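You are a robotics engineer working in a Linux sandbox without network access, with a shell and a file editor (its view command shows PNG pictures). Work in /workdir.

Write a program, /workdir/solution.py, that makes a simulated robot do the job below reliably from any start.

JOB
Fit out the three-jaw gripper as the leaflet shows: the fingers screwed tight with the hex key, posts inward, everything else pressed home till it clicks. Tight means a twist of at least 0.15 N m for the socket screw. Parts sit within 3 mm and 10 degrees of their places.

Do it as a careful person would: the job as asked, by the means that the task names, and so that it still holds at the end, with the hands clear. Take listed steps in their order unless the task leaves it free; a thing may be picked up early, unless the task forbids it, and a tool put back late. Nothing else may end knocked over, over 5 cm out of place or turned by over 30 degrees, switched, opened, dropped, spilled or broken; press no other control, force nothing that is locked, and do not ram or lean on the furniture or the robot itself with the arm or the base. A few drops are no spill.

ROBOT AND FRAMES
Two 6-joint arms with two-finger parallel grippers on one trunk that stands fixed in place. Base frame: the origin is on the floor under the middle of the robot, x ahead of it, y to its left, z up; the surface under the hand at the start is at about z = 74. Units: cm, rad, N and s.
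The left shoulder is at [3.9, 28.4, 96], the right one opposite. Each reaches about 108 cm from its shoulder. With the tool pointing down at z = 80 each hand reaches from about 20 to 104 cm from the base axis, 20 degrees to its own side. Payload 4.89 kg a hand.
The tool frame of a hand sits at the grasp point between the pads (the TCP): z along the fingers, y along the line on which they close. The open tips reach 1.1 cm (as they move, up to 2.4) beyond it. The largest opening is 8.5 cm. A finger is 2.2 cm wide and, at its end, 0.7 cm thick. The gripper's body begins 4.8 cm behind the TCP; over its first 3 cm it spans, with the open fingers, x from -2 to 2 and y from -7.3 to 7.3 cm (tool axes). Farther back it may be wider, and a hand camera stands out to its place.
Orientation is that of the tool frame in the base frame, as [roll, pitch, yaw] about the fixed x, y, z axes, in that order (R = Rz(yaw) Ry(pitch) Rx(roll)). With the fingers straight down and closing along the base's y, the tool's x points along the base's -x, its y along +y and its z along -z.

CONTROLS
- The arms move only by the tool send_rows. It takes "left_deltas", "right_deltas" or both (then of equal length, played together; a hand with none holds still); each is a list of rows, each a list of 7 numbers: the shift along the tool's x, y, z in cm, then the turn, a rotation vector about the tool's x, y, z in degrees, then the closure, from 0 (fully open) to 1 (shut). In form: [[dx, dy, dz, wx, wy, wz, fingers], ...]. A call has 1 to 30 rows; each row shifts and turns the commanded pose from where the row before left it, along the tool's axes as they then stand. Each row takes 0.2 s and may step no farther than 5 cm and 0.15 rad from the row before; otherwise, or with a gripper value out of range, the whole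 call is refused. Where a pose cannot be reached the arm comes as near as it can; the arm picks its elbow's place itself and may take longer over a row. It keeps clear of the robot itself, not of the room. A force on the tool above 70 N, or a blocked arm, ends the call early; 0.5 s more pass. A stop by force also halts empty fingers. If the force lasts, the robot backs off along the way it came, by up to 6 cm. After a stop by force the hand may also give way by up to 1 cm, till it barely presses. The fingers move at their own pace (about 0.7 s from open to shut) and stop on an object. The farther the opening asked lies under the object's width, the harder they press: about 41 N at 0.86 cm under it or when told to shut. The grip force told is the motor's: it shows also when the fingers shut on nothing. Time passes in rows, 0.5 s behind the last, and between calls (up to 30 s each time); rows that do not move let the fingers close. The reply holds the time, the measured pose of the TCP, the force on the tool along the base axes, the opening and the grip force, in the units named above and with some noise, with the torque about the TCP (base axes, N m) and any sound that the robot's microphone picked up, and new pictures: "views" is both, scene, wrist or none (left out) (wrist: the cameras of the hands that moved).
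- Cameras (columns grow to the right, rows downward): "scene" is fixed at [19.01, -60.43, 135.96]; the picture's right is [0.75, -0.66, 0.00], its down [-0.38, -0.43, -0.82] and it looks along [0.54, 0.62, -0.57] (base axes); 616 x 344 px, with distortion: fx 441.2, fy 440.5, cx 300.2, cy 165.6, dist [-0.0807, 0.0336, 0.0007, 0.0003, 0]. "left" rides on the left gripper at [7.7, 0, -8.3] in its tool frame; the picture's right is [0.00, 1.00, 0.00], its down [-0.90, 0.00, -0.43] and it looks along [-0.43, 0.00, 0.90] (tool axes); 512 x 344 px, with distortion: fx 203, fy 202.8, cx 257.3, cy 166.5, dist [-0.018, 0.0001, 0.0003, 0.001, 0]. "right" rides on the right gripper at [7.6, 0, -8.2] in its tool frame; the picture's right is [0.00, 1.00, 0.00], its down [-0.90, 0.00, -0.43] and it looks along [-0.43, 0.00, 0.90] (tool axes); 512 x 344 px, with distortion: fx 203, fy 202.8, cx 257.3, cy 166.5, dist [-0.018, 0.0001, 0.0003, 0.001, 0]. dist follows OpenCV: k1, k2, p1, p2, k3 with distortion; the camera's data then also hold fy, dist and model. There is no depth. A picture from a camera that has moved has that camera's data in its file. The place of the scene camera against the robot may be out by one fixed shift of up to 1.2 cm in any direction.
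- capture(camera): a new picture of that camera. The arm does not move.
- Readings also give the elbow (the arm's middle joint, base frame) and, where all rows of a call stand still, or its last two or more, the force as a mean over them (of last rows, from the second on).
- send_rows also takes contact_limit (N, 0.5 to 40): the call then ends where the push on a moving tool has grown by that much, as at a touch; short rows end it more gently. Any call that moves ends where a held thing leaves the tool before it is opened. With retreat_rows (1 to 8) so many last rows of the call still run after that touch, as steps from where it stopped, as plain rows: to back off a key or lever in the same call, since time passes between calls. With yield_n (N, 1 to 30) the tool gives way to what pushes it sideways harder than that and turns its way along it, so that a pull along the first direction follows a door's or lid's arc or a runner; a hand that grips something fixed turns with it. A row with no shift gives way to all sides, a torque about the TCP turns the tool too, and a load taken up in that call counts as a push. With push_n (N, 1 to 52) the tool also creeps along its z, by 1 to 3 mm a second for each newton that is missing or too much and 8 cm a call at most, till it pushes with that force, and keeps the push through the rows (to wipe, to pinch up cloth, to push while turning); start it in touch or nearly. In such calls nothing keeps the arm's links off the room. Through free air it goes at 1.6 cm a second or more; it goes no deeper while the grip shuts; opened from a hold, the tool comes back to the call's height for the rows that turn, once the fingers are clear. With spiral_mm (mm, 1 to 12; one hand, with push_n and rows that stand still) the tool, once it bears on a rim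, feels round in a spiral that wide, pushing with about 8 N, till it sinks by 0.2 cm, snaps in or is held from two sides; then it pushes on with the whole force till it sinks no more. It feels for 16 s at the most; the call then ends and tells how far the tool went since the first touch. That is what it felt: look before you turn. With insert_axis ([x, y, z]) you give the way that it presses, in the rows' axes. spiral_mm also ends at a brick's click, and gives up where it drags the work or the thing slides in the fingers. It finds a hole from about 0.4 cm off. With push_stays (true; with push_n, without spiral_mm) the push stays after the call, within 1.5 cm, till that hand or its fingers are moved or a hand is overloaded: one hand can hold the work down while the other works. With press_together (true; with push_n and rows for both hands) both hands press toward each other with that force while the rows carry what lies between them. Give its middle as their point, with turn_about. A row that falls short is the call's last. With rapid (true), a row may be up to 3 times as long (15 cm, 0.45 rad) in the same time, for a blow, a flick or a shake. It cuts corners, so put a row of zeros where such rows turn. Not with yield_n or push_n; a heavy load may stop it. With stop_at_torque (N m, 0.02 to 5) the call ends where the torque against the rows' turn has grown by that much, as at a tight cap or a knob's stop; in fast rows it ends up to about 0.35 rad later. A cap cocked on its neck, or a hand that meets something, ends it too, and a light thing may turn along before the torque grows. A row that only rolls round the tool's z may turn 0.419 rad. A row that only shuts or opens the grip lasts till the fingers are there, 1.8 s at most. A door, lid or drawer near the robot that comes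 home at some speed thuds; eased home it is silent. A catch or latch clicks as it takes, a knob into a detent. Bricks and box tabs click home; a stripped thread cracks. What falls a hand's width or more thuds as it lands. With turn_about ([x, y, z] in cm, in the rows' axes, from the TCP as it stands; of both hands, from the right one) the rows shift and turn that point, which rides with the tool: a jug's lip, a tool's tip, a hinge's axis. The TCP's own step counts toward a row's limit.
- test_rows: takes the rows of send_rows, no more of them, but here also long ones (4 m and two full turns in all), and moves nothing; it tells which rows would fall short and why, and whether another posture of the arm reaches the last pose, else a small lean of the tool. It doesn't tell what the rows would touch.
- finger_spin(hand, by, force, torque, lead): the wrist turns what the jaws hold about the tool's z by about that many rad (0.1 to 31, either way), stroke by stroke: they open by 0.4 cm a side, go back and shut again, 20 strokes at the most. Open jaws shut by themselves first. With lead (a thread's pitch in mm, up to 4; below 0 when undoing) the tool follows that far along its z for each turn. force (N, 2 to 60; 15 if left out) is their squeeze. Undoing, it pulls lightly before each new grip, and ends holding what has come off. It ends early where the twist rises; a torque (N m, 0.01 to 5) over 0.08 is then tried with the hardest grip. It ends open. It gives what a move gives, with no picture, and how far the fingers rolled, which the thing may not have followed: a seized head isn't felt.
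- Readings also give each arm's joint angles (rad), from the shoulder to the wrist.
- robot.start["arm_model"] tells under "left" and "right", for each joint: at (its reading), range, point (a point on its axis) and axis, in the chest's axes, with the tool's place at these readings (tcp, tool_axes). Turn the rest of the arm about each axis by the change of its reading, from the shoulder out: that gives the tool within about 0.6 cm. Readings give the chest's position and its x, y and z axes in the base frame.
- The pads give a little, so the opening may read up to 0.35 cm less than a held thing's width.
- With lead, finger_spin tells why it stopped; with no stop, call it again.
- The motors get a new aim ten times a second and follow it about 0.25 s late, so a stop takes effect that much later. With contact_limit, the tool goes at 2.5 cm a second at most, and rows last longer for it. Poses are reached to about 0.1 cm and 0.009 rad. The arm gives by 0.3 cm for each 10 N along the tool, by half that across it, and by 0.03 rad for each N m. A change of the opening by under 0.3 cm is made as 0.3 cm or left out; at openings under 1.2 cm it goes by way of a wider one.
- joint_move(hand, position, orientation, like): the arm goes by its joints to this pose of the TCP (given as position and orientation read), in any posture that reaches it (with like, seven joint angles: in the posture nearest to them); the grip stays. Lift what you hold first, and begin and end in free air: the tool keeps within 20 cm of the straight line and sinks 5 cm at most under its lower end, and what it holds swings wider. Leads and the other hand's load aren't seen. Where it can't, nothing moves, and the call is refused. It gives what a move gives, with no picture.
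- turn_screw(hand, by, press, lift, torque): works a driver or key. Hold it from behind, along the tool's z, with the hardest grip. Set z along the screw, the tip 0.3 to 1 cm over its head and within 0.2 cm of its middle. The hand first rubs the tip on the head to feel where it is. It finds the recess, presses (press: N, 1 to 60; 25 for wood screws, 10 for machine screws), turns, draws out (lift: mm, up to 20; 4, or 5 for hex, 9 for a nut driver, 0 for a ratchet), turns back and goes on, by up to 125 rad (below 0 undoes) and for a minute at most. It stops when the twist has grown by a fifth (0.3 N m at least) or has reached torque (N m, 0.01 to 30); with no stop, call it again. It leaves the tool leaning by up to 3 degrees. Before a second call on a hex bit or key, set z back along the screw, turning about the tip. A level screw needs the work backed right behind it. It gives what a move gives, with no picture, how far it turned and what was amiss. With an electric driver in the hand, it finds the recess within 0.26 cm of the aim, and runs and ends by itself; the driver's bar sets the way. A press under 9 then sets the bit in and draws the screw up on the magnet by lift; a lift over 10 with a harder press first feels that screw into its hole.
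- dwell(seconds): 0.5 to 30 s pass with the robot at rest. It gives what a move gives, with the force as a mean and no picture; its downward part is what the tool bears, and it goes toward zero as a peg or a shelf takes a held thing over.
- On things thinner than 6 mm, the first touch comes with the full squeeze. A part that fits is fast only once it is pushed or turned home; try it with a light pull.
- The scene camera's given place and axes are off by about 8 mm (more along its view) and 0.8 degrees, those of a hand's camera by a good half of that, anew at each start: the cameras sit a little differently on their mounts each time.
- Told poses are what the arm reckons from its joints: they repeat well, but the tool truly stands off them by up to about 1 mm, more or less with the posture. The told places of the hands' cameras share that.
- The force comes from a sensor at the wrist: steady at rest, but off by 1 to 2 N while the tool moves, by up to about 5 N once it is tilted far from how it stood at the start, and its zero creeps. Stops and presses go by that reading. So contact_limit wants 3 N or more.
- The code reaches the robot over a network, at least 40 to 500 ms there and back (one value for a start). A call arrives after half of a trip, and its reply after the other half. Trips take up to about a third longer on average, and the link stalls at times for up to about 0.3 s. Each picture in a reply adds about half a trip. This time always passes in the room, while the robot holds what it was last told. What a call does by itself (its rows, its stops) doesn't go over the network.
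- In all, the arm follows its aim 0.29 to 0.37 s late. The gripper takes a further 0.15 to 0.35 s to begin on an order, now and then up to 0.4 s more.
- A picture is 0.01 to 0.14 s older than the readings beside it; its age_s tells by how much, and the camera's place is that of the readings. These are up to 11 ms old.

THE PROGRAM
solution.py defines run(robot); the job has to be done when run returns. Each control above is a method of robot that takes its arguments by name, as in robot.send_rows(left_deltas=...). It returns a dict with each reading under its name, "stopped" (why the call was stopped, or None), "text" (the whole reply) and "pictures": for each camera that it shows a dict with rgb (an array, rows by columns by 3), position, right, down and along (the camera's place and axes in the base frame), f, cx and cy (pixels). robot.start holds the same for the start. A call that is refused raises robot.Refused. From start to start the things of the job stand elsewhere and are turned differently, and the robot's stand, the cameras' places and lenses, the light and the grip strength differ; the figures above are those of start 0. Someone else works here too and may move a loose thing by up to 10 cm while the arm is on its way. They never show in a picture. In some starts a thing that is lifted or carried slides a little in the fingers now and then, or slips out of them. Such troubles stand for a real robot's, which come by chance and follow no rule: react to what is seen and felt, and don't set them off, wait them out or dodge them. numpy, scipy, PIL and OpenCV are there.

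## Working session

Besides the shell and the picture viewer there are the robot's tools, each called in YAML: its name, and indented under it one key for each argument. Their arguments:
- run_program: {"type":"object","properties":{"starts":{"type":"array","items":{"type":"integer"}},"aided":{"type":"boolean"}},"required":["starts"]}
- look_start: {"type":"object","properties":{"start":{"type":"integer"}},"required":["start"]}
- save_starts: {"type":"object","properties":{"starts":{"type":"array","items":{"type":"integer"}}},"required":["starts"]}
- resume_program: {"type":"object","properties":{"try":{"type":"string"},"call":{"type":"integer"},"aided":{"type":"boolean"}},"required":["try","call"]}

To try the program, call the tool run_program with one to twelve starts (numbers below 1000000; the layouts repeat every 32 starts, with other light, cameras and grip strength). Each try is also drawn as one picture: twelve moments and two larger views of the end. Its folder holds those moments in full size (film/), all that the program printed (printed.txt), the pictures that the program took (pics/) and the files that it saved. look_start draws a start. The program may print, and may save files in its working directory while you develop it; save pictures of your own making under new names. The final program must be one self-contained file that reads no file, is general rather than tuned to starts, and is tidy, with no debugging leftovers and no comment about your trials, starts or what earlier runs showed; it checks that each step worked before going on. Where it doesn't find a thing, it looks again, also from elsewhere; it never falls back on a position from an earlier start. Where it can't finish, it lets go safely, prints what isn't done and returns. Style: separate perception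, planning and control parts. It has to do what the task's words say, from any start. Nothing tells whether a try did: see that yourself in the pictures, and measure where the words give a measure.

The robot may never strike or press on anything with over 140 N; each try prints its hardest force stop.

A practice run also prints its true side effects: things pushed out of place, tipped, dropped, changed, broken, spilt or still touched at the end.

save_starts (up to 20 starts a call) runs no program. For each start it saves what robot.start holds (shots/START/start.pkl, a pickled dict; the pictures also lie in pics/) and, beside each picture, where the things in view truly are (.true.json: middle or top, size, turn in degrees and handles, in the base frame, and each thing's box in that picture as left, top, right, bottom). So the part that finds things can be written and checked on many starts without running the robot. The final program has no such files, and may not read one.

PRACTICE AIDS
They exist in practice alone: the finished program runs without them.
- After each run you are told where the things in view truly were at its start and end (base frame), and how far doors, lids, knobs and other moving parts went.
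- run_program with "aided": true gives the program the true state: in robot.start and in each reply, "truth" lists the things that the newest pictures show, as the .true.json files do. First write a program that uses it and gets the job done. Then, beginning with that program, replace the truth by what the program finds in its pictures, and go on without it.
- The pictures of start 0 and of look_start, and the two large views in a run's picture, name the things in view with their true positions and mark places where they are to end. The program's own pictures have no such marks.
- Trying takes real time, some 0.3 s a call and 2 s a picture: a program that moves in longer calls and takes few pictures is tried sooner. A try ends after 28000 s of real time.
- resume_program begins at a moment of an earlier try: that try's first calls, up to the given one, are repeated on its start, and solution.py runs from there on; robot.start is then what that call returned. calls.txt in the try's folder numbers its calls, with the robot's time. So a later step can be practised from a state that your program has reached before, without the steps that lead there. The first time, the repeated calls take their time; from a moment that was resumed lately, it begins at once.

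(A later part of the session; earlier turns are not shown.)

```bash
cd /workdir; ls; wc -l src/*.py; cat src/a_base.py
```

```text
allp.pkl
build.py
core.py
core_v1.py
crop.py
det.pkl
dev.py
dev_src
dump.py
e1.py
e2.py
e3.py
ed.py
edge.pkl
feas.txt
first.txt
first_old.txt
fp.txt
geo.py
hubs.pkl
later.txt
leaf.pkl
lg.py
lib0.py
lib1.py
lint.py
log.txt
mkstate.py
mkstate2.py
mos.py
o.png
o1.txt
o2.txt
pics
reachd.pkl
runs
shots
solution.py
sp.py
src
src_v1
src_v2
src_v3
src_v4
src_v5
start0
stats.py
summ.py
t1.py
t_27.py
t_27b.py
t_49.py
t_al.py
t_amb.py
t_c.py
t_cal.py
t_cal2.py
t_click.py
t_close.py
t_close2.py
t_col.py
t_dbg.py
t_det.py
t_dl.py
t_drop.py
t_edge.py
t_feas.py
t_feas2.py
t_fix.py
t_fp.py
t_gs.py
t_hard.py
t_hold.py
t_inv.py
t_inv2.py
t_key.py
t_keyreach.py
t_map.py
t_mkdet.py
t_mos.py
t_ov.py
t_pad.py
t_pin.py
t_pin2.py
t_pin3.py
t_plan.py
t_reach.py
t_reach2.py
t_reach3.py
t_reach4.py
t_reach5.py
t_reach6.py
t_s.py
t_scr0.py
t_scr1.py
t_scr2.py
t_show.py
t_st.py
t_tip.py
t_top.py
t_top2.py
t_top3.py
t_tr.py
t_why.py
t_x.py
tg.py
tri.py
up.py
v
   293 src/a_base.py
   673 src/b_see.py
   457 src/c_plan.py
   123 src/d_control.py
   607 src/e_job.py
  2153 total
"""Fits out the three-jaw gripper as its leaflet shows.

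Lengths are in cm, angles in degrees, forces in N. The parts of this file:
geometry and models, perception, planning, control, and the job itself.
"""
import itertools
from contextlib import suppress
from copy import copy
from dataclasses import dataclass, field
from functools import cache

import cv2
import numpy as np
from scipy import ndimage
from scipy.optimize import least_squares
from scipy.spatial.transform import Rotation

# ======================================================================
# Geometry
# ======================================================================

X, Y, UP = np.eye(3)
DOWN = np.diag([-1.0, 1.0, -1.0])
SIDE = {"left": 1, "right": -1}
OTHER = {"left": "right", "right": "left"}


class Failed(Exception):
    """A step that did not work."""


def vec(*values):
    return np.array(values, float)


def norm(v):
    return np.linalg.norm(v, axis=-1)


def unit(v):
    return v / (norm(v)[..., None] + 1e-12)


def wrap(angle):
    return (angle + 180) % 360 - 180


def turn(axis, angle=1.0):
    return Rotation.from_rotvec(np.radians(angle) * np.asarray(axis, float)).as_matrix()


def turn_vector(R):
    return np.degrees(Rotation.from_matrix(R).as_rotvec())


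def swing(a, b):
    """The turn vector that takes one direction to another by the shortest way."""
    return unit(np.cross(a, b)) * np.degrees(np.arccos(np.clip(a @ b, -1, 1)))


def tilt_of(v):
    return np.degrees(np.arccos(np.clip(v[..., 2], -1, 1)))


def heading(v):
    return float(np.degrees(np.arctan2(v[1], v[0])))


def towards(angle):
    return turn(UP, angle)[:, 0]


def tool(yaw=0.0, pitch=0.0, roll=0.0):
    """Fingers down, the camera looking along yaw; pitch swings the fingers that way."""
    return turn(UP, yaw) @ turn(Y, -pitch) @ turn(X, roll) @ DOWN


class Pose:
    def __init__(self, p=(0, 0, 0), R=None):
        self.p = np.array(p, float)
        self.R = np.eye(3) if R is None else R

    def __matmul__(self, other):
        if isinstance(other, Pose):
            return Pose(self.R @ other.p + self.p, self.R @ other.R)
        return np.asarray(other, float) @ self.R.T + self.p

    def inverse(self):
        return Pose(-self.p @ self.R, self.R.T)

    def local(self, points):
        return (points - self.p) @ self.R

    def shifted(self, shift):
        return Pose(self.p + shift, self.R)

    def ahead(self, distance):
        return self.shifted(self.R[:, 2] * distance)

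    def at_height(self, z):
        return Pose([*self.p[:2], z], self.R)


def is_near(a, b, distance, angle):
    return norm(a.p - b.p) < distance and norm(turn_vector(a.R.T @ b.R)) < angle


def ring(radius, z, count, centre=(0, 0)):
    a = np.arange(count) * 2 * np.pi / count
    return np.c_[centre[0] + radius * np.cos(a), centre[1] + radius * np.sin(a), np.full(count, z)]


class Solid:
    """A box, or a cylinder about its own z."""

    def __init__(self, pose, half, is_round=False):
        self.pose, self.half, self.is_round = pose, np.array(half, float), is_round

    def placed(self, pose):
        return Solid(pose @ self.pose, self.half, self.is_round)

    def distance(self, points):
        q = np.abs(self.pose.local(points))
        if self.is_round:
            d = np.stack([np.hypot(q[..., 0], q[..., 1]), q[..., 2]], -1) - self.half[1:]
        else:
            d = q - self.half
        return norm(np.maximum(d, 0)) + np.minimum(d.max(-1), 0)

    def face(self, way):
        """The flat face that looks most nearly this way; None if that is a cylinder's round side."""
        local = way @ self.pose.R
        axis = np.eye(3)[np.abs(local).argmax()]
        if self.is_round and not axis[2]:
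            return None
        return Solid(self.pose @ Pose(axis * self.half * np.sign(local)), self.half * (1 - axis), self.is_round)

    def corners(self):
        if self.is_round:
            return self.pose @ (np.vstack([ring(1, -1, 24), ring(1, 1, 24)]) * self.half)
        return self.pose @ (np.array(list(itertools.product((-1, 1), repeat=3))) * self.half)

    def skin(self, spacing):
        """Points all over the surface."""
        ticks = [np.linspace(-1, 1, int(np.ceil(2 * h / spacing)) + 1) for h in self.half]
        q = np.stack(np.meshgrid(*ticks), -1).reshape(-1, 3)
        q = q[np.abs(q).max(1) == 1]
        if self.is_round:
            q[:, :2] = unit(q[:, :2]) * np.abs(q[:, :2]).max(1, keepdims=True)
        return self.pose @ (q * self.half)


def box(x0, x1, y0, y1, z0, z1):
    low, high = vec(x0, y0, z0), vec(x1, y1, z1)
    return Solid(Pose((low + high) / 2), np.abs(high - low) / 2)


def rod(radius, z0, z1, x=0.0, y=0.0):
    return Solid(Pose([x, y, (z0 + z1) / 2]), [radius, radius, abs(z1 - z0) / 2], True)


def placed(solids, pose):
    return [s.placed(pose) for s in solids]


def clearance(solids, points):
    return np.min([s.distance(points) for s in solids], axis=0)


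# ======================================================================
# Models: the fixture (origin on the table under its hub), the parts and the hand
# ======================================================================

TABLE = 74.0
JAWS = [Pose(R=turn(UP, angle)) for angle in (0, 120, 240)]
JAW_TOP, BODY_TOP, PORT_TOP, PLATE_TOP = 7.4, 6.0, 4.0, 0.8
PIN_RADIUS, SCREW_RADIUS = 4.5, 6.1
OPEN_PORT, SHUT_PORT = vec(-7.93, 2.4, PORT_TOP), vec(-7.93, -2.4, PORT_TOP)

PLATE = box(-10.5, 7.2, -8, 8, 0, PLATE_TOP)
TRAYS = [box(-2.7, 5.7, 15.1, 27.9, 0, 1.6), box(-11.3, -7.7, 19.15, 28.35, 0, 1.3)]
BODY = rod(6.2, 0, BODY_TOP)
PORT_BLOCK = box(-10.2, -6.2, -4.8, 4.8, 0, PORT_TOP)
JAW_BARS = [box(1.8, 7.2, -1.1, 1.1, BODY_TOP, JAW_TOP).placed(jaw) for jaw in JAWS]
CROWN = [rod(1.4, BODY_TOP, JAW_TOP), *JAW_BARS]
TOWER = [BODY, PORT_BLOCK, box(-6.3, -5, -2, 2, 0, 3.5), *CROWN]
NOOK = box(-6.2, -4.4, -4.6, 4.6, 0, 1.2)
BOLTS = [rod(0.6, 0, 1.2, x, y) for x in (-9.3, 6) for y in (-6.9, 6.9)]
BODY_LID = rod(5.65, BODY_TOP, BODY_TOP)
TOP_BOLTS = [rod(0.45, BODY_TOP, 6.1, -4.5).placed(jaw) for jaw in JAWS]
SOCKETS = [rod(0.25, 1.1, 1.2, *bolt.pose.p[:2]) for bolt in BOLTS]
FIXTURE = [PLATE, *TRAYS, *TOWER]

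TRAY_HOLES = [rod(0.7, 1.5, 1.6, 1.5 + x, 21.5 + y) for x in (-2.2, 2.2) for y in (-4.2, 0, 4.2)] + [
    rod(0.7, 1.2, 1.3, -9.5, 23.75 + y) for y in (-2.76, 2.76)]


# A posture is how far a part's z is tipped from the vertical, and how the part is turned about that z.
UPRIGHT, LEANING, LYING, INVERTED = (0, 0), (1, 0), (90, 0), (180, 0)


def attitude(posture):
    return turn(Y, posture[0]) @ turn(UP, posture[1])


@dataclass(eq=False)
class Kind:
    """A part's shape about its middle, with z up as it is mounted."""
    name: str
    pieces: list            # (solid, material), stacked along z; a solid without thickness is a hole's mouth
    postures: list          # the ways it comes to rest; it can be put to use from the first

    @property
    def lies(self):
        return self.postures[0] != UPRIGHT

    @property
    def solids(self):
        return [solid for solid, _ in self.pieces if solid.half[2] > 0]

    @property
    def is_round(self):
        return all(solid.is_round for solid in self.solids)

    @property
    def half_length(self):
        return max(s.pose.p[2] + s.half[2] for s in self.solids)

    def radius(self, z):
        return np.max([s.half[1] * (np.abs(z - s.pose.p[2]) <= s.half[2] + 1e-6) for s in self.solids], axis=0)

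    def tipped(self, up):
        """How far it is from the posture in which it is of use, given the vertical in its own frame."""
        if self.lies and self.is_round:
            return np.abs(tilt_of(up) - 90)
        return tilt_of(np.abs(up) @ attitude(self.postures[0]).T if self.lies else up)

    def centre(self, material=None):
        """The centre of its volume, or of its pieces of one material."""
        solids = [solid for solid, made_of in self.pieces if material in (None, made_of)]
        volumes = [solid.half.prod() * (np.pi / 4 if solid.is_round else 1) for solid in solids]
        return np.average([solid.pose.p for solid in solids], axis=0, weights=volumes)


def coupling(colour):
    return Kind(colour + " coupling", [(rod(0.5, -1.8, -0.6), "steel"), (rod(0.8, -0.6, 0.2), "steel"),
                                       (rod(0.8, 0.2, 1.8), colour)], [LYING, INVERTED, UPRIGHT])


POST, SCREW_HOLE, BAR_TOP = -1.7, 1.6, -1.15
BLUE, RED = coupling("blue"), coupling("red")
PUSHER = Kind("pusher", [(rod(0.8, -1.7, -0.5), "amber"), (rod(1.2, -0.5, 1.7), "amber")], [LYING, INVERTED, UPRIGHT])
PIN = Kind("pin", [(rod(0.5, -1.35, 1.35), "steel")], [LYING, UPRIGHT])
SCREW = Kind("screw", [(rod(0.39, -1.45, 0.65), "black"), (rod(0.65, 0.65, 1.45), "black")], [LYING, INVERTED])
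PAD = Kind("pad", [(rod(0.9, -0.95, 0.95), "amber")], [UPRIGHT, LYING])
FINGER = Kind("finger", [(box(-2.6, 2.6, -1, 1, -2.3, BAR_TOP), "steel"),
                         (rod(0.5, BAR_TOP, BAR_TOP), "black"), (rod(0.42, BAR_TOP, BAR_TOP, SCREW_HOLE), "black"),
                         (rod(0.8, BAR_TOP, 1.1, POST), "steel"), (rod(0.5, 1.1, 2.3, POST), "steel")],
              [UPRIGHT, (90, 90), (90, -90), (90, 180), LEANING])
KEY = Kind("key", [(box(-3.15, 3.15, -0.95, 0.95, 3.4, 5), "yellow")], [UPRIGHT])
LOOSE_KEY = Kind("loose key", [*KEY.pieces, (rod(0.35, -5, 3.4), "black")], [(90, 90), (70, 0), INVERTED])
HOLDER = Kind("key holder", [(box(-2.8, 2.8, -2.8, 2.8, -2.25, 2.25), "grey")], [UPRIGHT])
KEY_TIP, KEY_HEIGHT = vec(0, 0, -5), 5.5
KEY_STAND = [LOOSE_KEY.solids[1], HOLDER.solids[0].placed(Pose((HOLDER.half_length - KEY_HEIGHT) * UP))]

# Where the parts' middles come to be; a screw's place is where it rests before it is turned.
PLACES = {BLUE: [Pose(OPEN_PORT + 0.6 * UP)], RED: [Pose(SHUT_PORT + 0.6 * UP)], PUSHER: [Pose(7.9 * UP)],
          PIN: [jaw @ Pose([PIN_RADIUS, 0, 7.3]) for jaw in JAWS],
          FINGER: [jaw @ Pose([PIN_RADIUS, 0, 9.7]) for jaw in JAWS],
          SCREW: [jaw @ Pose([SCREW_RADIUS, 0, 8.7]) for jaw in JAWS],
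          PAD: [jaw @ Pose([PIN_RADIUS + POST, 0, 11.6]) for jaw in JAWS]}

PEDESTAL = box(0, 18, -55, 55, 70, 80)      # the top of the robot's own stand, in the base frame
FULL_GAP = 8.5
CAMERA_MOUNT = Pose([7.65, 0, -8.25], turn(Y, -25.45) @ turn(UP, 90))


def tip_reach(gap):
    """How far the fingertips stand beyond the TCP."""
    return float(np.interp(gap, [0, 2, 3.4, 6, FULL_GAP], [2.4, 2.4, 2.32, 1.88, 1.1]))


def hand_solids(gap):
    """Four finger pieces, then the linkages, the body and the camera, in the tool frame."""
    tip, face = tip_reach(gap), gap / 2
    fingers, links = [], []
    for s in (1, -1):
        fingers += [box(-1.1, 1.1, s * face, s * (face + 0.75), tip - 3.8, tip),
                    box(-1.1, 1.1, s * (face + 0.6), s * (face + 1.5), tip - 4, tip - 0.7)]
        links += [box(-1.8, 1.8, s * (face + 0.3), s * (face + 3.3), tip - 6.3, tip - 3.8),
                  box(-2, 2, s * 1.5, s * (6.5 + gap / 10), -10, -4.2)]
    return [*fingers, *links, box(-2, 2, -4, 4, -8, -4.8), rod(4.3, -18, -7.8),
            box(4, 11, -2.6, 2.6, -14.5, -7)]
```

```bash
cd /workdir; cat src/c_plan.py
```

```text
# ======================================================================
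# Planning
# ======================================================================

TRAVEL = 94.0           # the height at which an empty hand passes over everything
KEY_TRAVEL = 99.0       # the same with the key in it
PARK = {"left": Pose([50, 35, 102], tool()), "right": Pose([48, -46, 102], tool())}


def first(choices):
    return next(filter(None, choices), None)


def free_yaw(hand, position):
    """The tool's yaw at which the wrist is in the middle of its roll."""
    reach = position[:2] - vec(6, 42 * SIDE[hand])
    return heading(reach) + SIDE[hand] * np.degrees(np.arcsin(13.6 / max(norm(reach), 20)))


def lean_and_yaw(hand, pose):
    """A pose's orientation as a lean from the vertical and a yaw within the wrist's roll."""
    lean, middle = swing(-UP, pose.R[:, 2]), free_yaw(hand, pose.p)
    return lean, middle + wrap(heading(-turn(-lean) @ pose.R[:, 0]) - middle)


def poses_between(hand, start, end, step):
    """Poses a row apart; the yaw goes the way round that the wrist can follow."""
    a, b = (np.r_[pose.p, *lean_and_yaw(hand, pose)] for pose in (start, end))
    d = b - a
    only_rolls = norm(d[:3]) < 0.1 and norm(d[3:6]) < 0.3
    turning = norm(d[3:6]) + abs(d[6])
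    count = max(1, int(np.ceil(max(norm(d[:3]) / step, turning / (22 if only_rolls else 8.4)) - 1e-6)))
    states = [a + d * (i + 1) / count for i in range(count)]
    return [Pose(s[:3], turn(s[3:6]) @ tool(s[6])) for s in states]


def rows_along(hand, path, step):
    rows, last = [], path[0]
    for start, end in zip(path, path[1:]):
        for pose in poses_between(hand, start, end, step):
            change = last.inverse() @ pose
            row = np.r_[change.p, turn_vector(change.R)]
            if abs(row[5]) > 8.5:
                row[:5] = 0
            rows.append(row)
            last = last @ Pose(row[:3], turn(row[3:]))
    return rows


class Arm:
    """One arm's kinematics; angles count from those at which the robot describes it."""

    def __init__(self, model, chest):
        used = [i for i, axis in enumerate(model["axis"]) if any(axis)]
        self.points = chest @ np.array(model["point"])[used]
        self.axes = np.array(model["axis"])[used] @ chest.R.T
        self.limits = np.degrees(np.array(model["range"]) - np.array(model["at"])[:, None])[used]
        self.tool = chest @ Pose(model["tcp"], np.array(model["tool_axes"]).T)

    def forward(self, angles):
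        frame, points, axes = Pose(), [], []
        for point, axis, R in zip(self.points, self.axes, turn(self.axes * angles[:, None])):
            points.append(frame @ point)
            axes.append(frame.R @ axis)
            frame = frame @ Pose(point - R @ point, R)
        return frame @ self.tool, np.array(points), np.array(axes)

    def spine(self, goal):
        """Points along the arm from the shoulder to the hand with the tool at a pose; None if it is out of reach."""
        angles = np.zeros(6)
        for _ in range(30):
            pose, points, axes = self.forward(angles)
            z = pose.R[:, 2]
            error = np.r_[goal.p - pose.p, 30 * np.cross(z, goal.R[:, 2])]
            if norm(error) < 0.05:
                break
            jacobian = np.c_[np.cross(axes, pose.p - points), 30 * (axes - np.outer(axes @ z, z))].T
            step = np.degrees(np.linalg.solve(jacobian.T @ jacobian + 4 * np.eye(6), jacobian.T @ error))
            angles = np.clip(angles + step / max(1, np.abs(step).max() / 25), *(self.limits + vec(10, -10)).T)
        else:
            return None
        if norm((points[3] - points[0])[:2]) < 15.5:
            return None
        middle = self.limits[5].mean()
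        if abs(wrap(turn_vector(goal.R @ pose.R.T) @ axes[5] - middle)) > self.limits[5, 1] - middle - 15:
            return None
        return np.vstack([np.linspace(a, b, 6) for a, b in zip(points, points[1:])])


@cache
def hand_points(gap):
    """Points on the fingers and points on the rest of the hand."""
    solids = hand_solids(gap)
    return np.vstack([s.skin(0.5) for s in solids[:4]]), np.vstack([s.skin(1.2) for s in solids[4:]])


@dataclass
class Grip:
    hand: str
    part: Part
    pose: Pose
    width: float
    opening: float
    ready: bool             # whether the part can go on to its place from this grip, or has to be laid down first

    @property
    def held(self):
        """The part's pose in the tool frame."""
        return self.pose.inverse() @ self.part.pose

    @property
    def hover(self):
        return self.pose.ahead(-8)


def stands_out(kind):
    """How much of a lying part's head is left free for the second hand."""
    return {PIN: 1.3, SCREW: 1.45, LOOSE_KEY: 3.2}.get(kind, 1.7)


def held_by_head(kind):
    """A lying part's pose in the hand that has taken it over."""
    depth = {PIN: 1.0, SCREW: 0.95, LOOSE_KEY: 2.7}.get(kind, 1.4)
    return Pose([0, 0, tip_reach(2) - depth + kind.half_length], DOWN)


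def width_across(kind, z):
    """A part's width under fingers that close across its axis at z."""
    return 2 * float(kind.radius(z + np.linspace(-0.9, 0.9, 7)).max())


def ways_to_hold(part, ready):
    """Each as: the point between the pads, the closing direction, the width, how far the tips may pass, a cost."""
    kind, centre, (along, across, axis) = part.kind, part.pose.p, part.pose.R.T
    if kind is KEY:
        return [(centre + 4.2 * axis, across, 1.9, 2.5, 0)]
    if kind is FINGER:
        bar = centre - 1.6 * axis
        if part.usable:
            return [(bar + x * along, across, 2.0, 0.5, abs(x)) for x in (0, 0.8)] + [(bar, along, 5.2, 0.5, 4)]
        ways = ((bar, along, 5.2), (bar + along, across, 2.0), (bar + along, axis, 1.15))
        return [(point, way, width, 0.8, 0) for point, way, width in ways if abs(way[2]) < 0.5]
    if abs(axis[2]) > 0.9:
        return [(centre + 0.2 * UP, towards(yaw), width_across(kind, 0), 0.75, 0) for yaw in range(0, 180, 20)]
    across = unit(np.cross(UP, axis))
    deepest = float(kind.radius(kind.half_length)) - 0.12
    if ready:
        z = kind.half_length - stands_out(kind) - 1.1
        return [(centre + z * axis, across, width_across(kind, z), min(deepest, 0.4) if kind is SCREW else deepest, 0)]
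    end = kind.half_length - 0.15
    crosswise = [*itertools.product((0, 0.8, -0.8), (0, 20, -20, 40, -40)), (end, 0), (-end, 0)]
    return [(centre + z * axis, turn(UP, skew) @ across, width_across(kind, z), deepest,
             2 * abs(z) + abs(skew) * (1 + abs(z)) / 12) for z, skew in crosswise] + [
        (centre, turn(UP, skew) @ axis, 2 * kind.half_length, deepest, 2 + abs(skew) / 8)
        for skew in (0, 12, -12) if kind.is_round]


LAY_ANGLES = np.array(list(itertools.product(range(-60, 33, 4), range(-32, 33, 4))))
LAY_LEANS = np.array([tool(0, pitch, roll) for pitch, roll in LAY_ANGLES])


def lean_to_lay(kind, held_turn):
    """The tool's lean that brings a held part nearest to its posture of use, and how far off that leaves it."""
    off = kind.tipped(LAY_LEANS[:, 2] @ held_turn)
    best = np.argmin(off + 0.2 * np.abs(LAY_ANGLES).sum(1))
    return LAY_LEANS[best], off[best]


def stances(hand, part, ready):
    """Every way worth trying for the fingers to stand round a part, the cheapest first.

    Each as: a cost, the pose of the point midway between the fingertips, the width, how far the tips may pass."""
    kind = part.kind
    rolls = (0,) if ready and not kind.lies else (0, 8, -8, 16, -16) + (() if ready else (26, -26))
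    pitches, sides = ((0,), (0,)) if ready else ((0, 12, -12, 24, -24, 36, -36, 48, -48), (0, 0.7, -0.7))
    leans = [(abs(roll) / 8 + abs(pitch) / 15, turn(X, roll) @ turn(Y, pitch)) for roll in rolls for pitch in pitches]
    bearable = 15 + max(0, kind.tipped(part.pose.R[2]) - 90)
    found = []
    for (point, way, width, deepest, cost), sign in itertools.product(ways_to_hold(part, ready), (1, -1)):
        y = sign * way
        square = part.axis if ready and kind.lies and kind is not SCREW else y
        z = unit(square * square[2] - UP)
        level = np.c_[np.cross(y, z), y, z]
        cost += abs(wrap(heading(-level[:, 0]) - free_yaw(hand, point))) / 200
        for dearer, lean in leans:
            pose = Pose(point, level @ lean)
            if not part.usable:
                dearer += max(0, lean_to_lay(kind, pose.R.T @ part.pose.R)[1] - bearable) / 5
            found += [(cost + dearer + abs(x), pose @ Pose(-x * X), width, deepest) for x in sides]
    return sorted(found, key=lambda stance: stance[0])


NUDGE = 3.5             # how far a hemmed-in part is pushed
NUDGE_STANCES = list(itertools.product((0, 90, 180, 270), (0, 12, -12, 24, -24, 36, -36), (0, 20, -20),
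                                       (0, 0.5, -0.5, 1, -1, 1.3, -1.3)))      # yaw, pitch, roll, offset to the side


class Terrain:
    """How high things stand over the table, with a margin above and around them."""
    CORNER, CELL, SIZE = vec(0, -90), 0.5, 360

    def __init__(self, solids):
        skin = np.vstack([solid.skin(max(0.7, solid.half.max() / 30)) for solid in solids])
        tops = np.full((self.SIZE, self.SIZE), TABLE + 1.2)
        np.maximum.at(tops, self.cells(skin), skin[:, 2])
        self.tops = ndimage.maximum_filter(tops, 7) + 1.5

    def cells(self, points):
        return tuple(np.clip((points[:, :2] - self.CORNER) / self.CELL, 0, self.SIZE - 1).astype(int).T)

    def lack(self, points):
        """How far these points would have to rise to be clear of it."""
        return (self.tops[self.cells(points)] - points[:, 2]).max()


def load_points(gap, kind=None, held=None):
    """Points on the hand and on what it holds, in the tool frame."""
    load = [solid.skin(0.7) for solid in placed(kind.solids, held)] if kind else []
    return np.vstack([*hand_points(round(gap, 1)), *load])


class Planner:
    """Chooses grips, places and poses that the arms reach with room to spare."""

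    def __init__(self, bench, start):
        chest = Pose(start["chest position"], np.array(start["chest axes"]).T)
        self.bench, self.failed = bench, []
        self.arms = {hand: Arm(start["arm_model"][hand], chest) for hand in SIDE}
        self.parked = {hand: np.vstack([self.arms[hand].spine(PARK[hand]), PARK[hand].p]) for hand in SIDE}

    def reaches(self, hand, *poses):
        tall = [rod(7, 0, 12.6).placed(self.bench.frame), *self.bench.key.solids]
        for pose in poses:
            spine = self.arms[hand].spine(pose)
            if spine is None or clearance(self.bench.room(), spine).min() < 7 or clearance(tall, spine[:-3]).min() < 6:
                return False
            if norm(spine[:, None] - self.parked[OTHER[hand]]).min() < 20:
                return False
        return True

    def nearby(self, point, but=None):
        """The obstacles that a hand at this point could meet, the nearest first."""
        solids = [(s.distance(point), s) for s in self.bench.obstacles(but)]
        return [s for distance, s in sorted(solids, key=lambda pair: pair[0]) if distance < 28]

    @staticmethod
    def has_room(pose, gap, obstacles, margin):
        """Whether the hand stays clear, even if it is off to any side by the margin."""
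        fingers, rest = hand_points(round(gap, 1))
        fingers, rest = ((pose @ fingers)[:, None] + ring(margin, 0, 4)), pose @ rest
        for solid in obstacles:
            distance = solid.distance(pose.p)
            if distance < 4 + gap / 2 and solid.distance(fingers).min() < 0.05:
                return False
            if distance < 20 and solid.distance(rest).min() < min(0.4 + 1.5 * margin, 0.1 + 4 * margin):
                return False
        return True

    def has_failed(self, pose):
        return any(norm(pose.p - other.p) < 0.7 and abs(pose.R[:, 1] @ other.R[:, 1]) > 0.98 for other in self.failed)

    def find_grip(self, hand, part, ready, accept=lambda grip: True):
        """The best grip on a part: upright, deep and wide open, as far as its surroundings allow."""
        if ready and not part.usable or not 14 < norm(part.pose.p[:2] - self.arms[hand].points[0, :2]) < 95:
            return None
        obstacles = self.nearby(part.pose.p, part)
        body = np.vstack([s.skin(0.5) for s in placed(part.kind.solids, part.pose)])
        sunk = min(clearance(obstacles, body).min(), 0)
        allowances = [(1.6, 0.32, 0), (1.0, 0.2, 1.5), (0.6, 0.12, 6)]     # spare opening, margin, cost
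        allowances += [] if ready else [(1.6, 0.03, 9), (0.6, 0.03, 14)]
        best, least = None, np.inf
        for cost, tips, width, deepest in stances(hand, part, ready):
            if cost >= least:
                break
            local = tips.local(body)
            between = local[np.abs(local[:, 0]) < 1.15, 1]
            tips, span = tips @ Pose(Y * (between.max() + between.min()) / 2), np.ptp(between)
            depths = [*zip(np.linspace(deepest, min(deepest, 0.3), 3), (0, 1, 2))] + ([] if ready else [(0.12, 6)])
            grips = [(shallow + tight, margin,
                      Grip(hand, part, tips.ahead(depth - tip_reach(width)), width, min(span + spare, FULL_GAP), ready))
                     for depth, shallow in depths for spare, margin, tight in allowances]
            _, margin, easiest = grips[-1]
            if not (self.has_room(easiest.pose, easiest.opening, obstacles, margin) and accept(easiest)
                    and self.reaches(hand, easiest.pose, easiest.hover.at_height(TRAVEL))):
                continue
            for dearer, margin, grip in sorted(grips, key=lambda choice: choice[0]):
                way_out = [grip.pose.ahead(-2), grip.pose.ahead(-5), grip.hover, grip.hover.shifted(4 * UP)]
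                if (cost + dearer < least and not self.has_failed(grip.pose)
                        and self.has_room(grip.pose, width, obstacles, 0)
                        and all(self.has_room(pose, grip.opening, obstacles, margin) for pose in [grip.pose, *way_out])
                        and all(clearance(obstacles, body + pose.p - grip.pose.p).min() > sunk for pose in way_out)):
                    best, least = grip, cost + dearer
        return best

    def find_nudge(self, part):
        """A stroke of the shut fingertips that pushes a hemmed-in part to where it has more room.

        Gives the hand and the poses at which the stroke begins and ends."""
        bench, obstacles, centre = self.bench.level_of(part), self.nearby(part.pose.p, part), part.pose.p
        body = np.vstack([solid.skin(0.3) for solid in placed(part.kind.solids, part.pose)])
        walls = [solid for solid in obstacles if solid.corners()[:, 2].max() > body[:, 2].min() + 0.45]
        tips, steps, choices = np.vstack([s.corners() for s in hand_solids(0)[:4]]), np.arange(-5, 0, 0.25), []
        for course in range(0, 360, 15):
            room = clearance(walls, body + np.linspace(0, NUDGE, 7)[:, None, None] * towards(course)).min(1)
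            inside = bench.frame.local(centre + NUDGE * towards(course))[0] - bench.front
            if room.min() > room[0] - 0.15 and room[-1] > room[0] + 0.5 and inside > 4:
                choices += [(abs(side) + (abs(pitch) + abs(roll)) / 15 + (yaw % 180) / 90 - 2 * min(room[-1], 2),
                             towards(course), tool(course + 90 + yaw, pitch, roll), side)
                            for yaw, pitch, roll, side in NUDGE_STANCES]
        for _, way, R, side in sorted(choices, key=lambda choice: choice[0]):
            points = tips @ R.T
            level = Pose(centre + side * np.cross(UP, way) - tip_reach(0) * R[:, 2], R)
            floor = bench.floor(level.p + points + np.arange(-2, NUDGE)[:, None, None] * way).max()
            level = level.at_height(floor + 0.12 - points[:, 2].min())
            apart = clearance(hand_solids(0)[:4], level.local(body - steps[:, None, None] * way)).min(1)
            if apart[0] < 0.4 or apart.min() > -0.15:
                continue
            start = level.shifted(steps[np.argmax(apart < 0.4) - 1] * way)
            stroke = [start.shifted(distance * way) for distance in np.linspace(0, NUDGE + 0.5, 5)]
            poses = stroke + [pose.ahead(-back) for pose in (start, stroke[-1]) for back in (2, 5, 8)]
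            if not self.has_failed(start) and all(self.has_room(pose, 0, obstacles, 0.12) for pose in poses):
                for hand in self.hands_for(part):
                    if all(self.reaches(hand, pose, pose.ahead(-8).at_height(TRAVEL)) for pose in stroke[::4]):
                        return hand, start, stroke[-1]
        return None

    def lift_off(self, grip, points):
        """The nearest pose back along a grip at which the hand and its part are clear of everything."""
        terrain = Terrain(self.bench.obstacles())
        poses = [grip.pose.ahead(-distance) for distance in np.arange(3, 8.0)]
        return first(pose for pose in poses if terrain.lack(pose @ points) <= 0) or grip.hover

    def low_way(self, hand, start, goal, points):
        """A path to above the goal, close over the table and what stands on it, so that a fall does little harm."""
        terrain, poses, heights = Terrain(self.bench.obstacles()), [start, *poses_between(hand, start, goal, 3)], []
        for pose in poses:
            spine = self.arms[hand].spine(pose)
            arm = [] if spine is None else (spine[:, None] + ring(4.5, -5, 6))
            heights.append(pose.p[2] + terrain.lack(np.vstack([pose @ points, *arm])))
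        heights = np.minimum(ndimage.maximum_filter1d(heights, 3), KEY_TRAVEL)
        heights[[0, -1]] = np.maximum(heights[[0, -1]], [start.p[2], goal.p[2]])
        path = [pose.at_height(z) for pose, z in zip(poses, ndimage.grey_closing(heights, 5))]
        return [path[0], *path]

    def mount_pose(self, hand, kind, held, place, gap):
        """The tool pose that puts a held part at its place on the fixture; round parts may turn as they like."""
        home = self.bench.fixtures[hand] @ place
        obstacles = self.nearby(home.p)
        poses = [home @ Pose(R=turn(UP, yaw)) @ held.inverse() for yaw in range(0, 360, 15 if kind.is_round else 360)]
        poses.sort(key=lambda pose: abs(lean_and_yaw(hand, pose)[1] - free_yaw(hand, pose.p)))
        if not self.reaches(hand, poses[0], poses[0].at_height(TRAVEL)):
            return None
        for margin, pose in itertools.product((0.6, 0.3, 0.1), poses[:16]):
            if self.has_room(pose, gap, obstacles, margin):
                return pose
        return None

    def holder_pose(self, hand, held):
        """The tool pose that stands the held key in its holder, turned as it was if the arm can."""
        poses = [self.bench.key.pose @ Pose(R=turn(UP, yaw)) @ held.inverse() for yaw in (0, 180)]
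        return first(pose for pose in poses if self.reaches(hand, pose, pose.at_height(TRAVEL)))

    def ready_grip(self, hand, part, place):
        """A grip from which the part can go on to its place: in the same hand, or a lying part in the other."""
        kind = part.kind
        if not kind.lies:
            return self.find_grip(hand, part, True,
                                  lambda g: self.mount_pose(hand, kind, g.held, place, g.width + 1) is not None)
        taker, held = OTHER[hand], held_by_head(kind)
        goal = self.holder_pose(taker, held) if kind is LOOSE_KEY else self.mount_pose(taker, kind, held, place, 3)
        return goal and self.find_grip(hand, part, True)

    def any_grip(self, part):
        return first(self.find_grip(hand, part, False) for hand in self.hands_for(part))

    @staticmethod
    def hands_for(part):
        return sorted(SIDE, key=lambda hand: -SIDE[hand] * part.pose.p[1])

    def open_spots(self, hand):
        """Places on bare table where both hands can get at a thing, the roomiest first."""
        bench = self.bench
        spots = bench.frame @ grid(np.arange(bench.front + 7, 8, 1.5), np.arange(-30, 30.1, 1.5))
        spots = spots[spots[:, 0] > 32]
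        unlucky = [Solid(pose.at_height(TABLE), [0.1] * 3) for pose in self.failed]
        room = np.minimum(clearance(bench.obstacles()[1:] + unlucky, spots + UP), 7)
        return spots[np.argsort(0.08 * np.abs(spots[:, 1] - 6 * SIDE[hand]) - room)[:40]]

    def lay_down_pose(self, hand, kind, held, gap):
        """A tool pose that puts a held part on open table, as near to its posture of use as may be.

        After a grip has failed, another spot and another turn are chosen."""
        lean, _ = lean_to_lay(kind, held.R)
        yaws = np.roll([0, 45, 90, -45, 135, -90], -len(self.failed))
        for spot, yaw in itertools.product(self.open_spots(hand), yaws):
            turned = Pose(R=turn(UP, free_yaw(hand, spot) + yaw * SIDE[hand]) @ lean)
            points = turned @ load_points(gap, kind, held)
            pose = turned.shifted(spot - vec(*(turned @ held.p)[:2], points[:, 2].min()))
            obstacles, way_out = self.nearby(spot), [pose.shifted(0.5 * UP), pose.ahead(-6)]
            if (clearance(obstacles, points + pose.p + UP).min() > 0.8 and self.reaches(hand, *way_out)
                    and all(self.has_room(step, gap, obstacles, 0.6) for step in way_out)):
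                return pose
        raise Failed(f"there is no room to lay the {kind.name} down")

    def meeting(self, giver, kind, held):
        """The poses of both hands, leaning toward each other, at which one takes the part's head from the other.

        They meet as low as there is room for, and well inside the table's edge."""
        taker, head, bench = OTHER[giver], kind.half_length * UP, self.bench
        taking = Pose(R=turn(X, -45 * SIDE[taker]) @ tool())
        R = min((turn(X, -45 * SIDE[giver]) @ tool(yaw) for yaw in (90, -90)),
                key=lambda R: R @ held.R[:, 2] @ taking.R[:, 2])
        giving = Pose(R=turn(swing(R @ held.R[:, 2], -taking.R[:, 2])) @ R)
        giving, taking = (pose.shifted(-(pose @ own @ head)) for pose, own in
                          ((giving, held), (taking, held_by_head(kind))))
        empty = [pose.ahead(-back) @ load_points(3.5) for pose in (giving, taking) for back in (0, 5, 10)]
        points = np.vstack([giving @ load_points(3.5, kind, held), *empty])
        terrain = Terrain(bench.obstacles())
        spots = grid(np.maximum(bench.frame.p[0] + np.arange(-18, -10, 1.5), 35), np.arange(-12, 12.1, 2))
        spots[:, 2] = [terrain.lack(points + spot) for spot in spots]
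        inside = bench.frame.local(spots)[:, 0] - bench.front
        for spot in spots[np.argsort(spots[:, 2] + 0.1 * np.abs(spots[:, 1]) - 0.4 * inside)]:
            poses = giving.shifted(spot), taking.shifted(spot)
            if all(self.reaches(hand, pose, pose.ahead(-10)) for hand, pose in zip((giver, taker), poses)):
                return poses
        raise Failed(f"there is no room to hand the {kind.name} over")

    def turns_screw(self, hand, place):
        """Whether a hand can work the key over a screw."""
        above = Pose(self.bench.frame @ place.p, tool(free_yaw(hand, self.bench.frame @ place.p)))
        return self.reaches(hand, above.at_height(KEY_TRAVEL), above.at_height(KEY_TRAVEL - 6))

    def gauge_pose(self, hand, length):
        """A tool pose at which the held key's tip stands on open table."""
        for spot in self.open_spots(hand):
            pose = Pose(spot + length * UP, tool(free_yaw(hand, spot)))
            if self.has_room(pose, 2, self.nearby(spot), 0.6) and self.reaches(hand, pose):
                return pose
        raise Failed("there is no room to gauge the key")

    def key_grip(self, key, place):
        """A grip on the key by a hand that can turn this screw, and as many of the others as may be."""
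        hands = sorted(self.hands_for(key), key=lambda hand: -sum(self.turns_screw(hand, p) for p in PLACES[SCREW]))
        return first(self.find_grip(hand, key, True) for hand in hands if self.turns_screw(hand, place))

    def stays_in_reach(self, part):
        """Whether a part could still be taken when all that comes before it is mounted."""
        bench, kinds = self.bench, list(PLACES)
        mounted, parts = bench.mounted, bench.parts
        bench.mounted = [Part(kind, bench.frame @ place) for kind in kinds[:kinds.index(part.kind) + 1]
                         for place in PLACES[kind]]
        bench.parts = []
        grips = [self.find_grip(hand, part, True) for hand in SIDE]
        bench.mounted, bench.parts = mounted, parts
        return any(grips)
```

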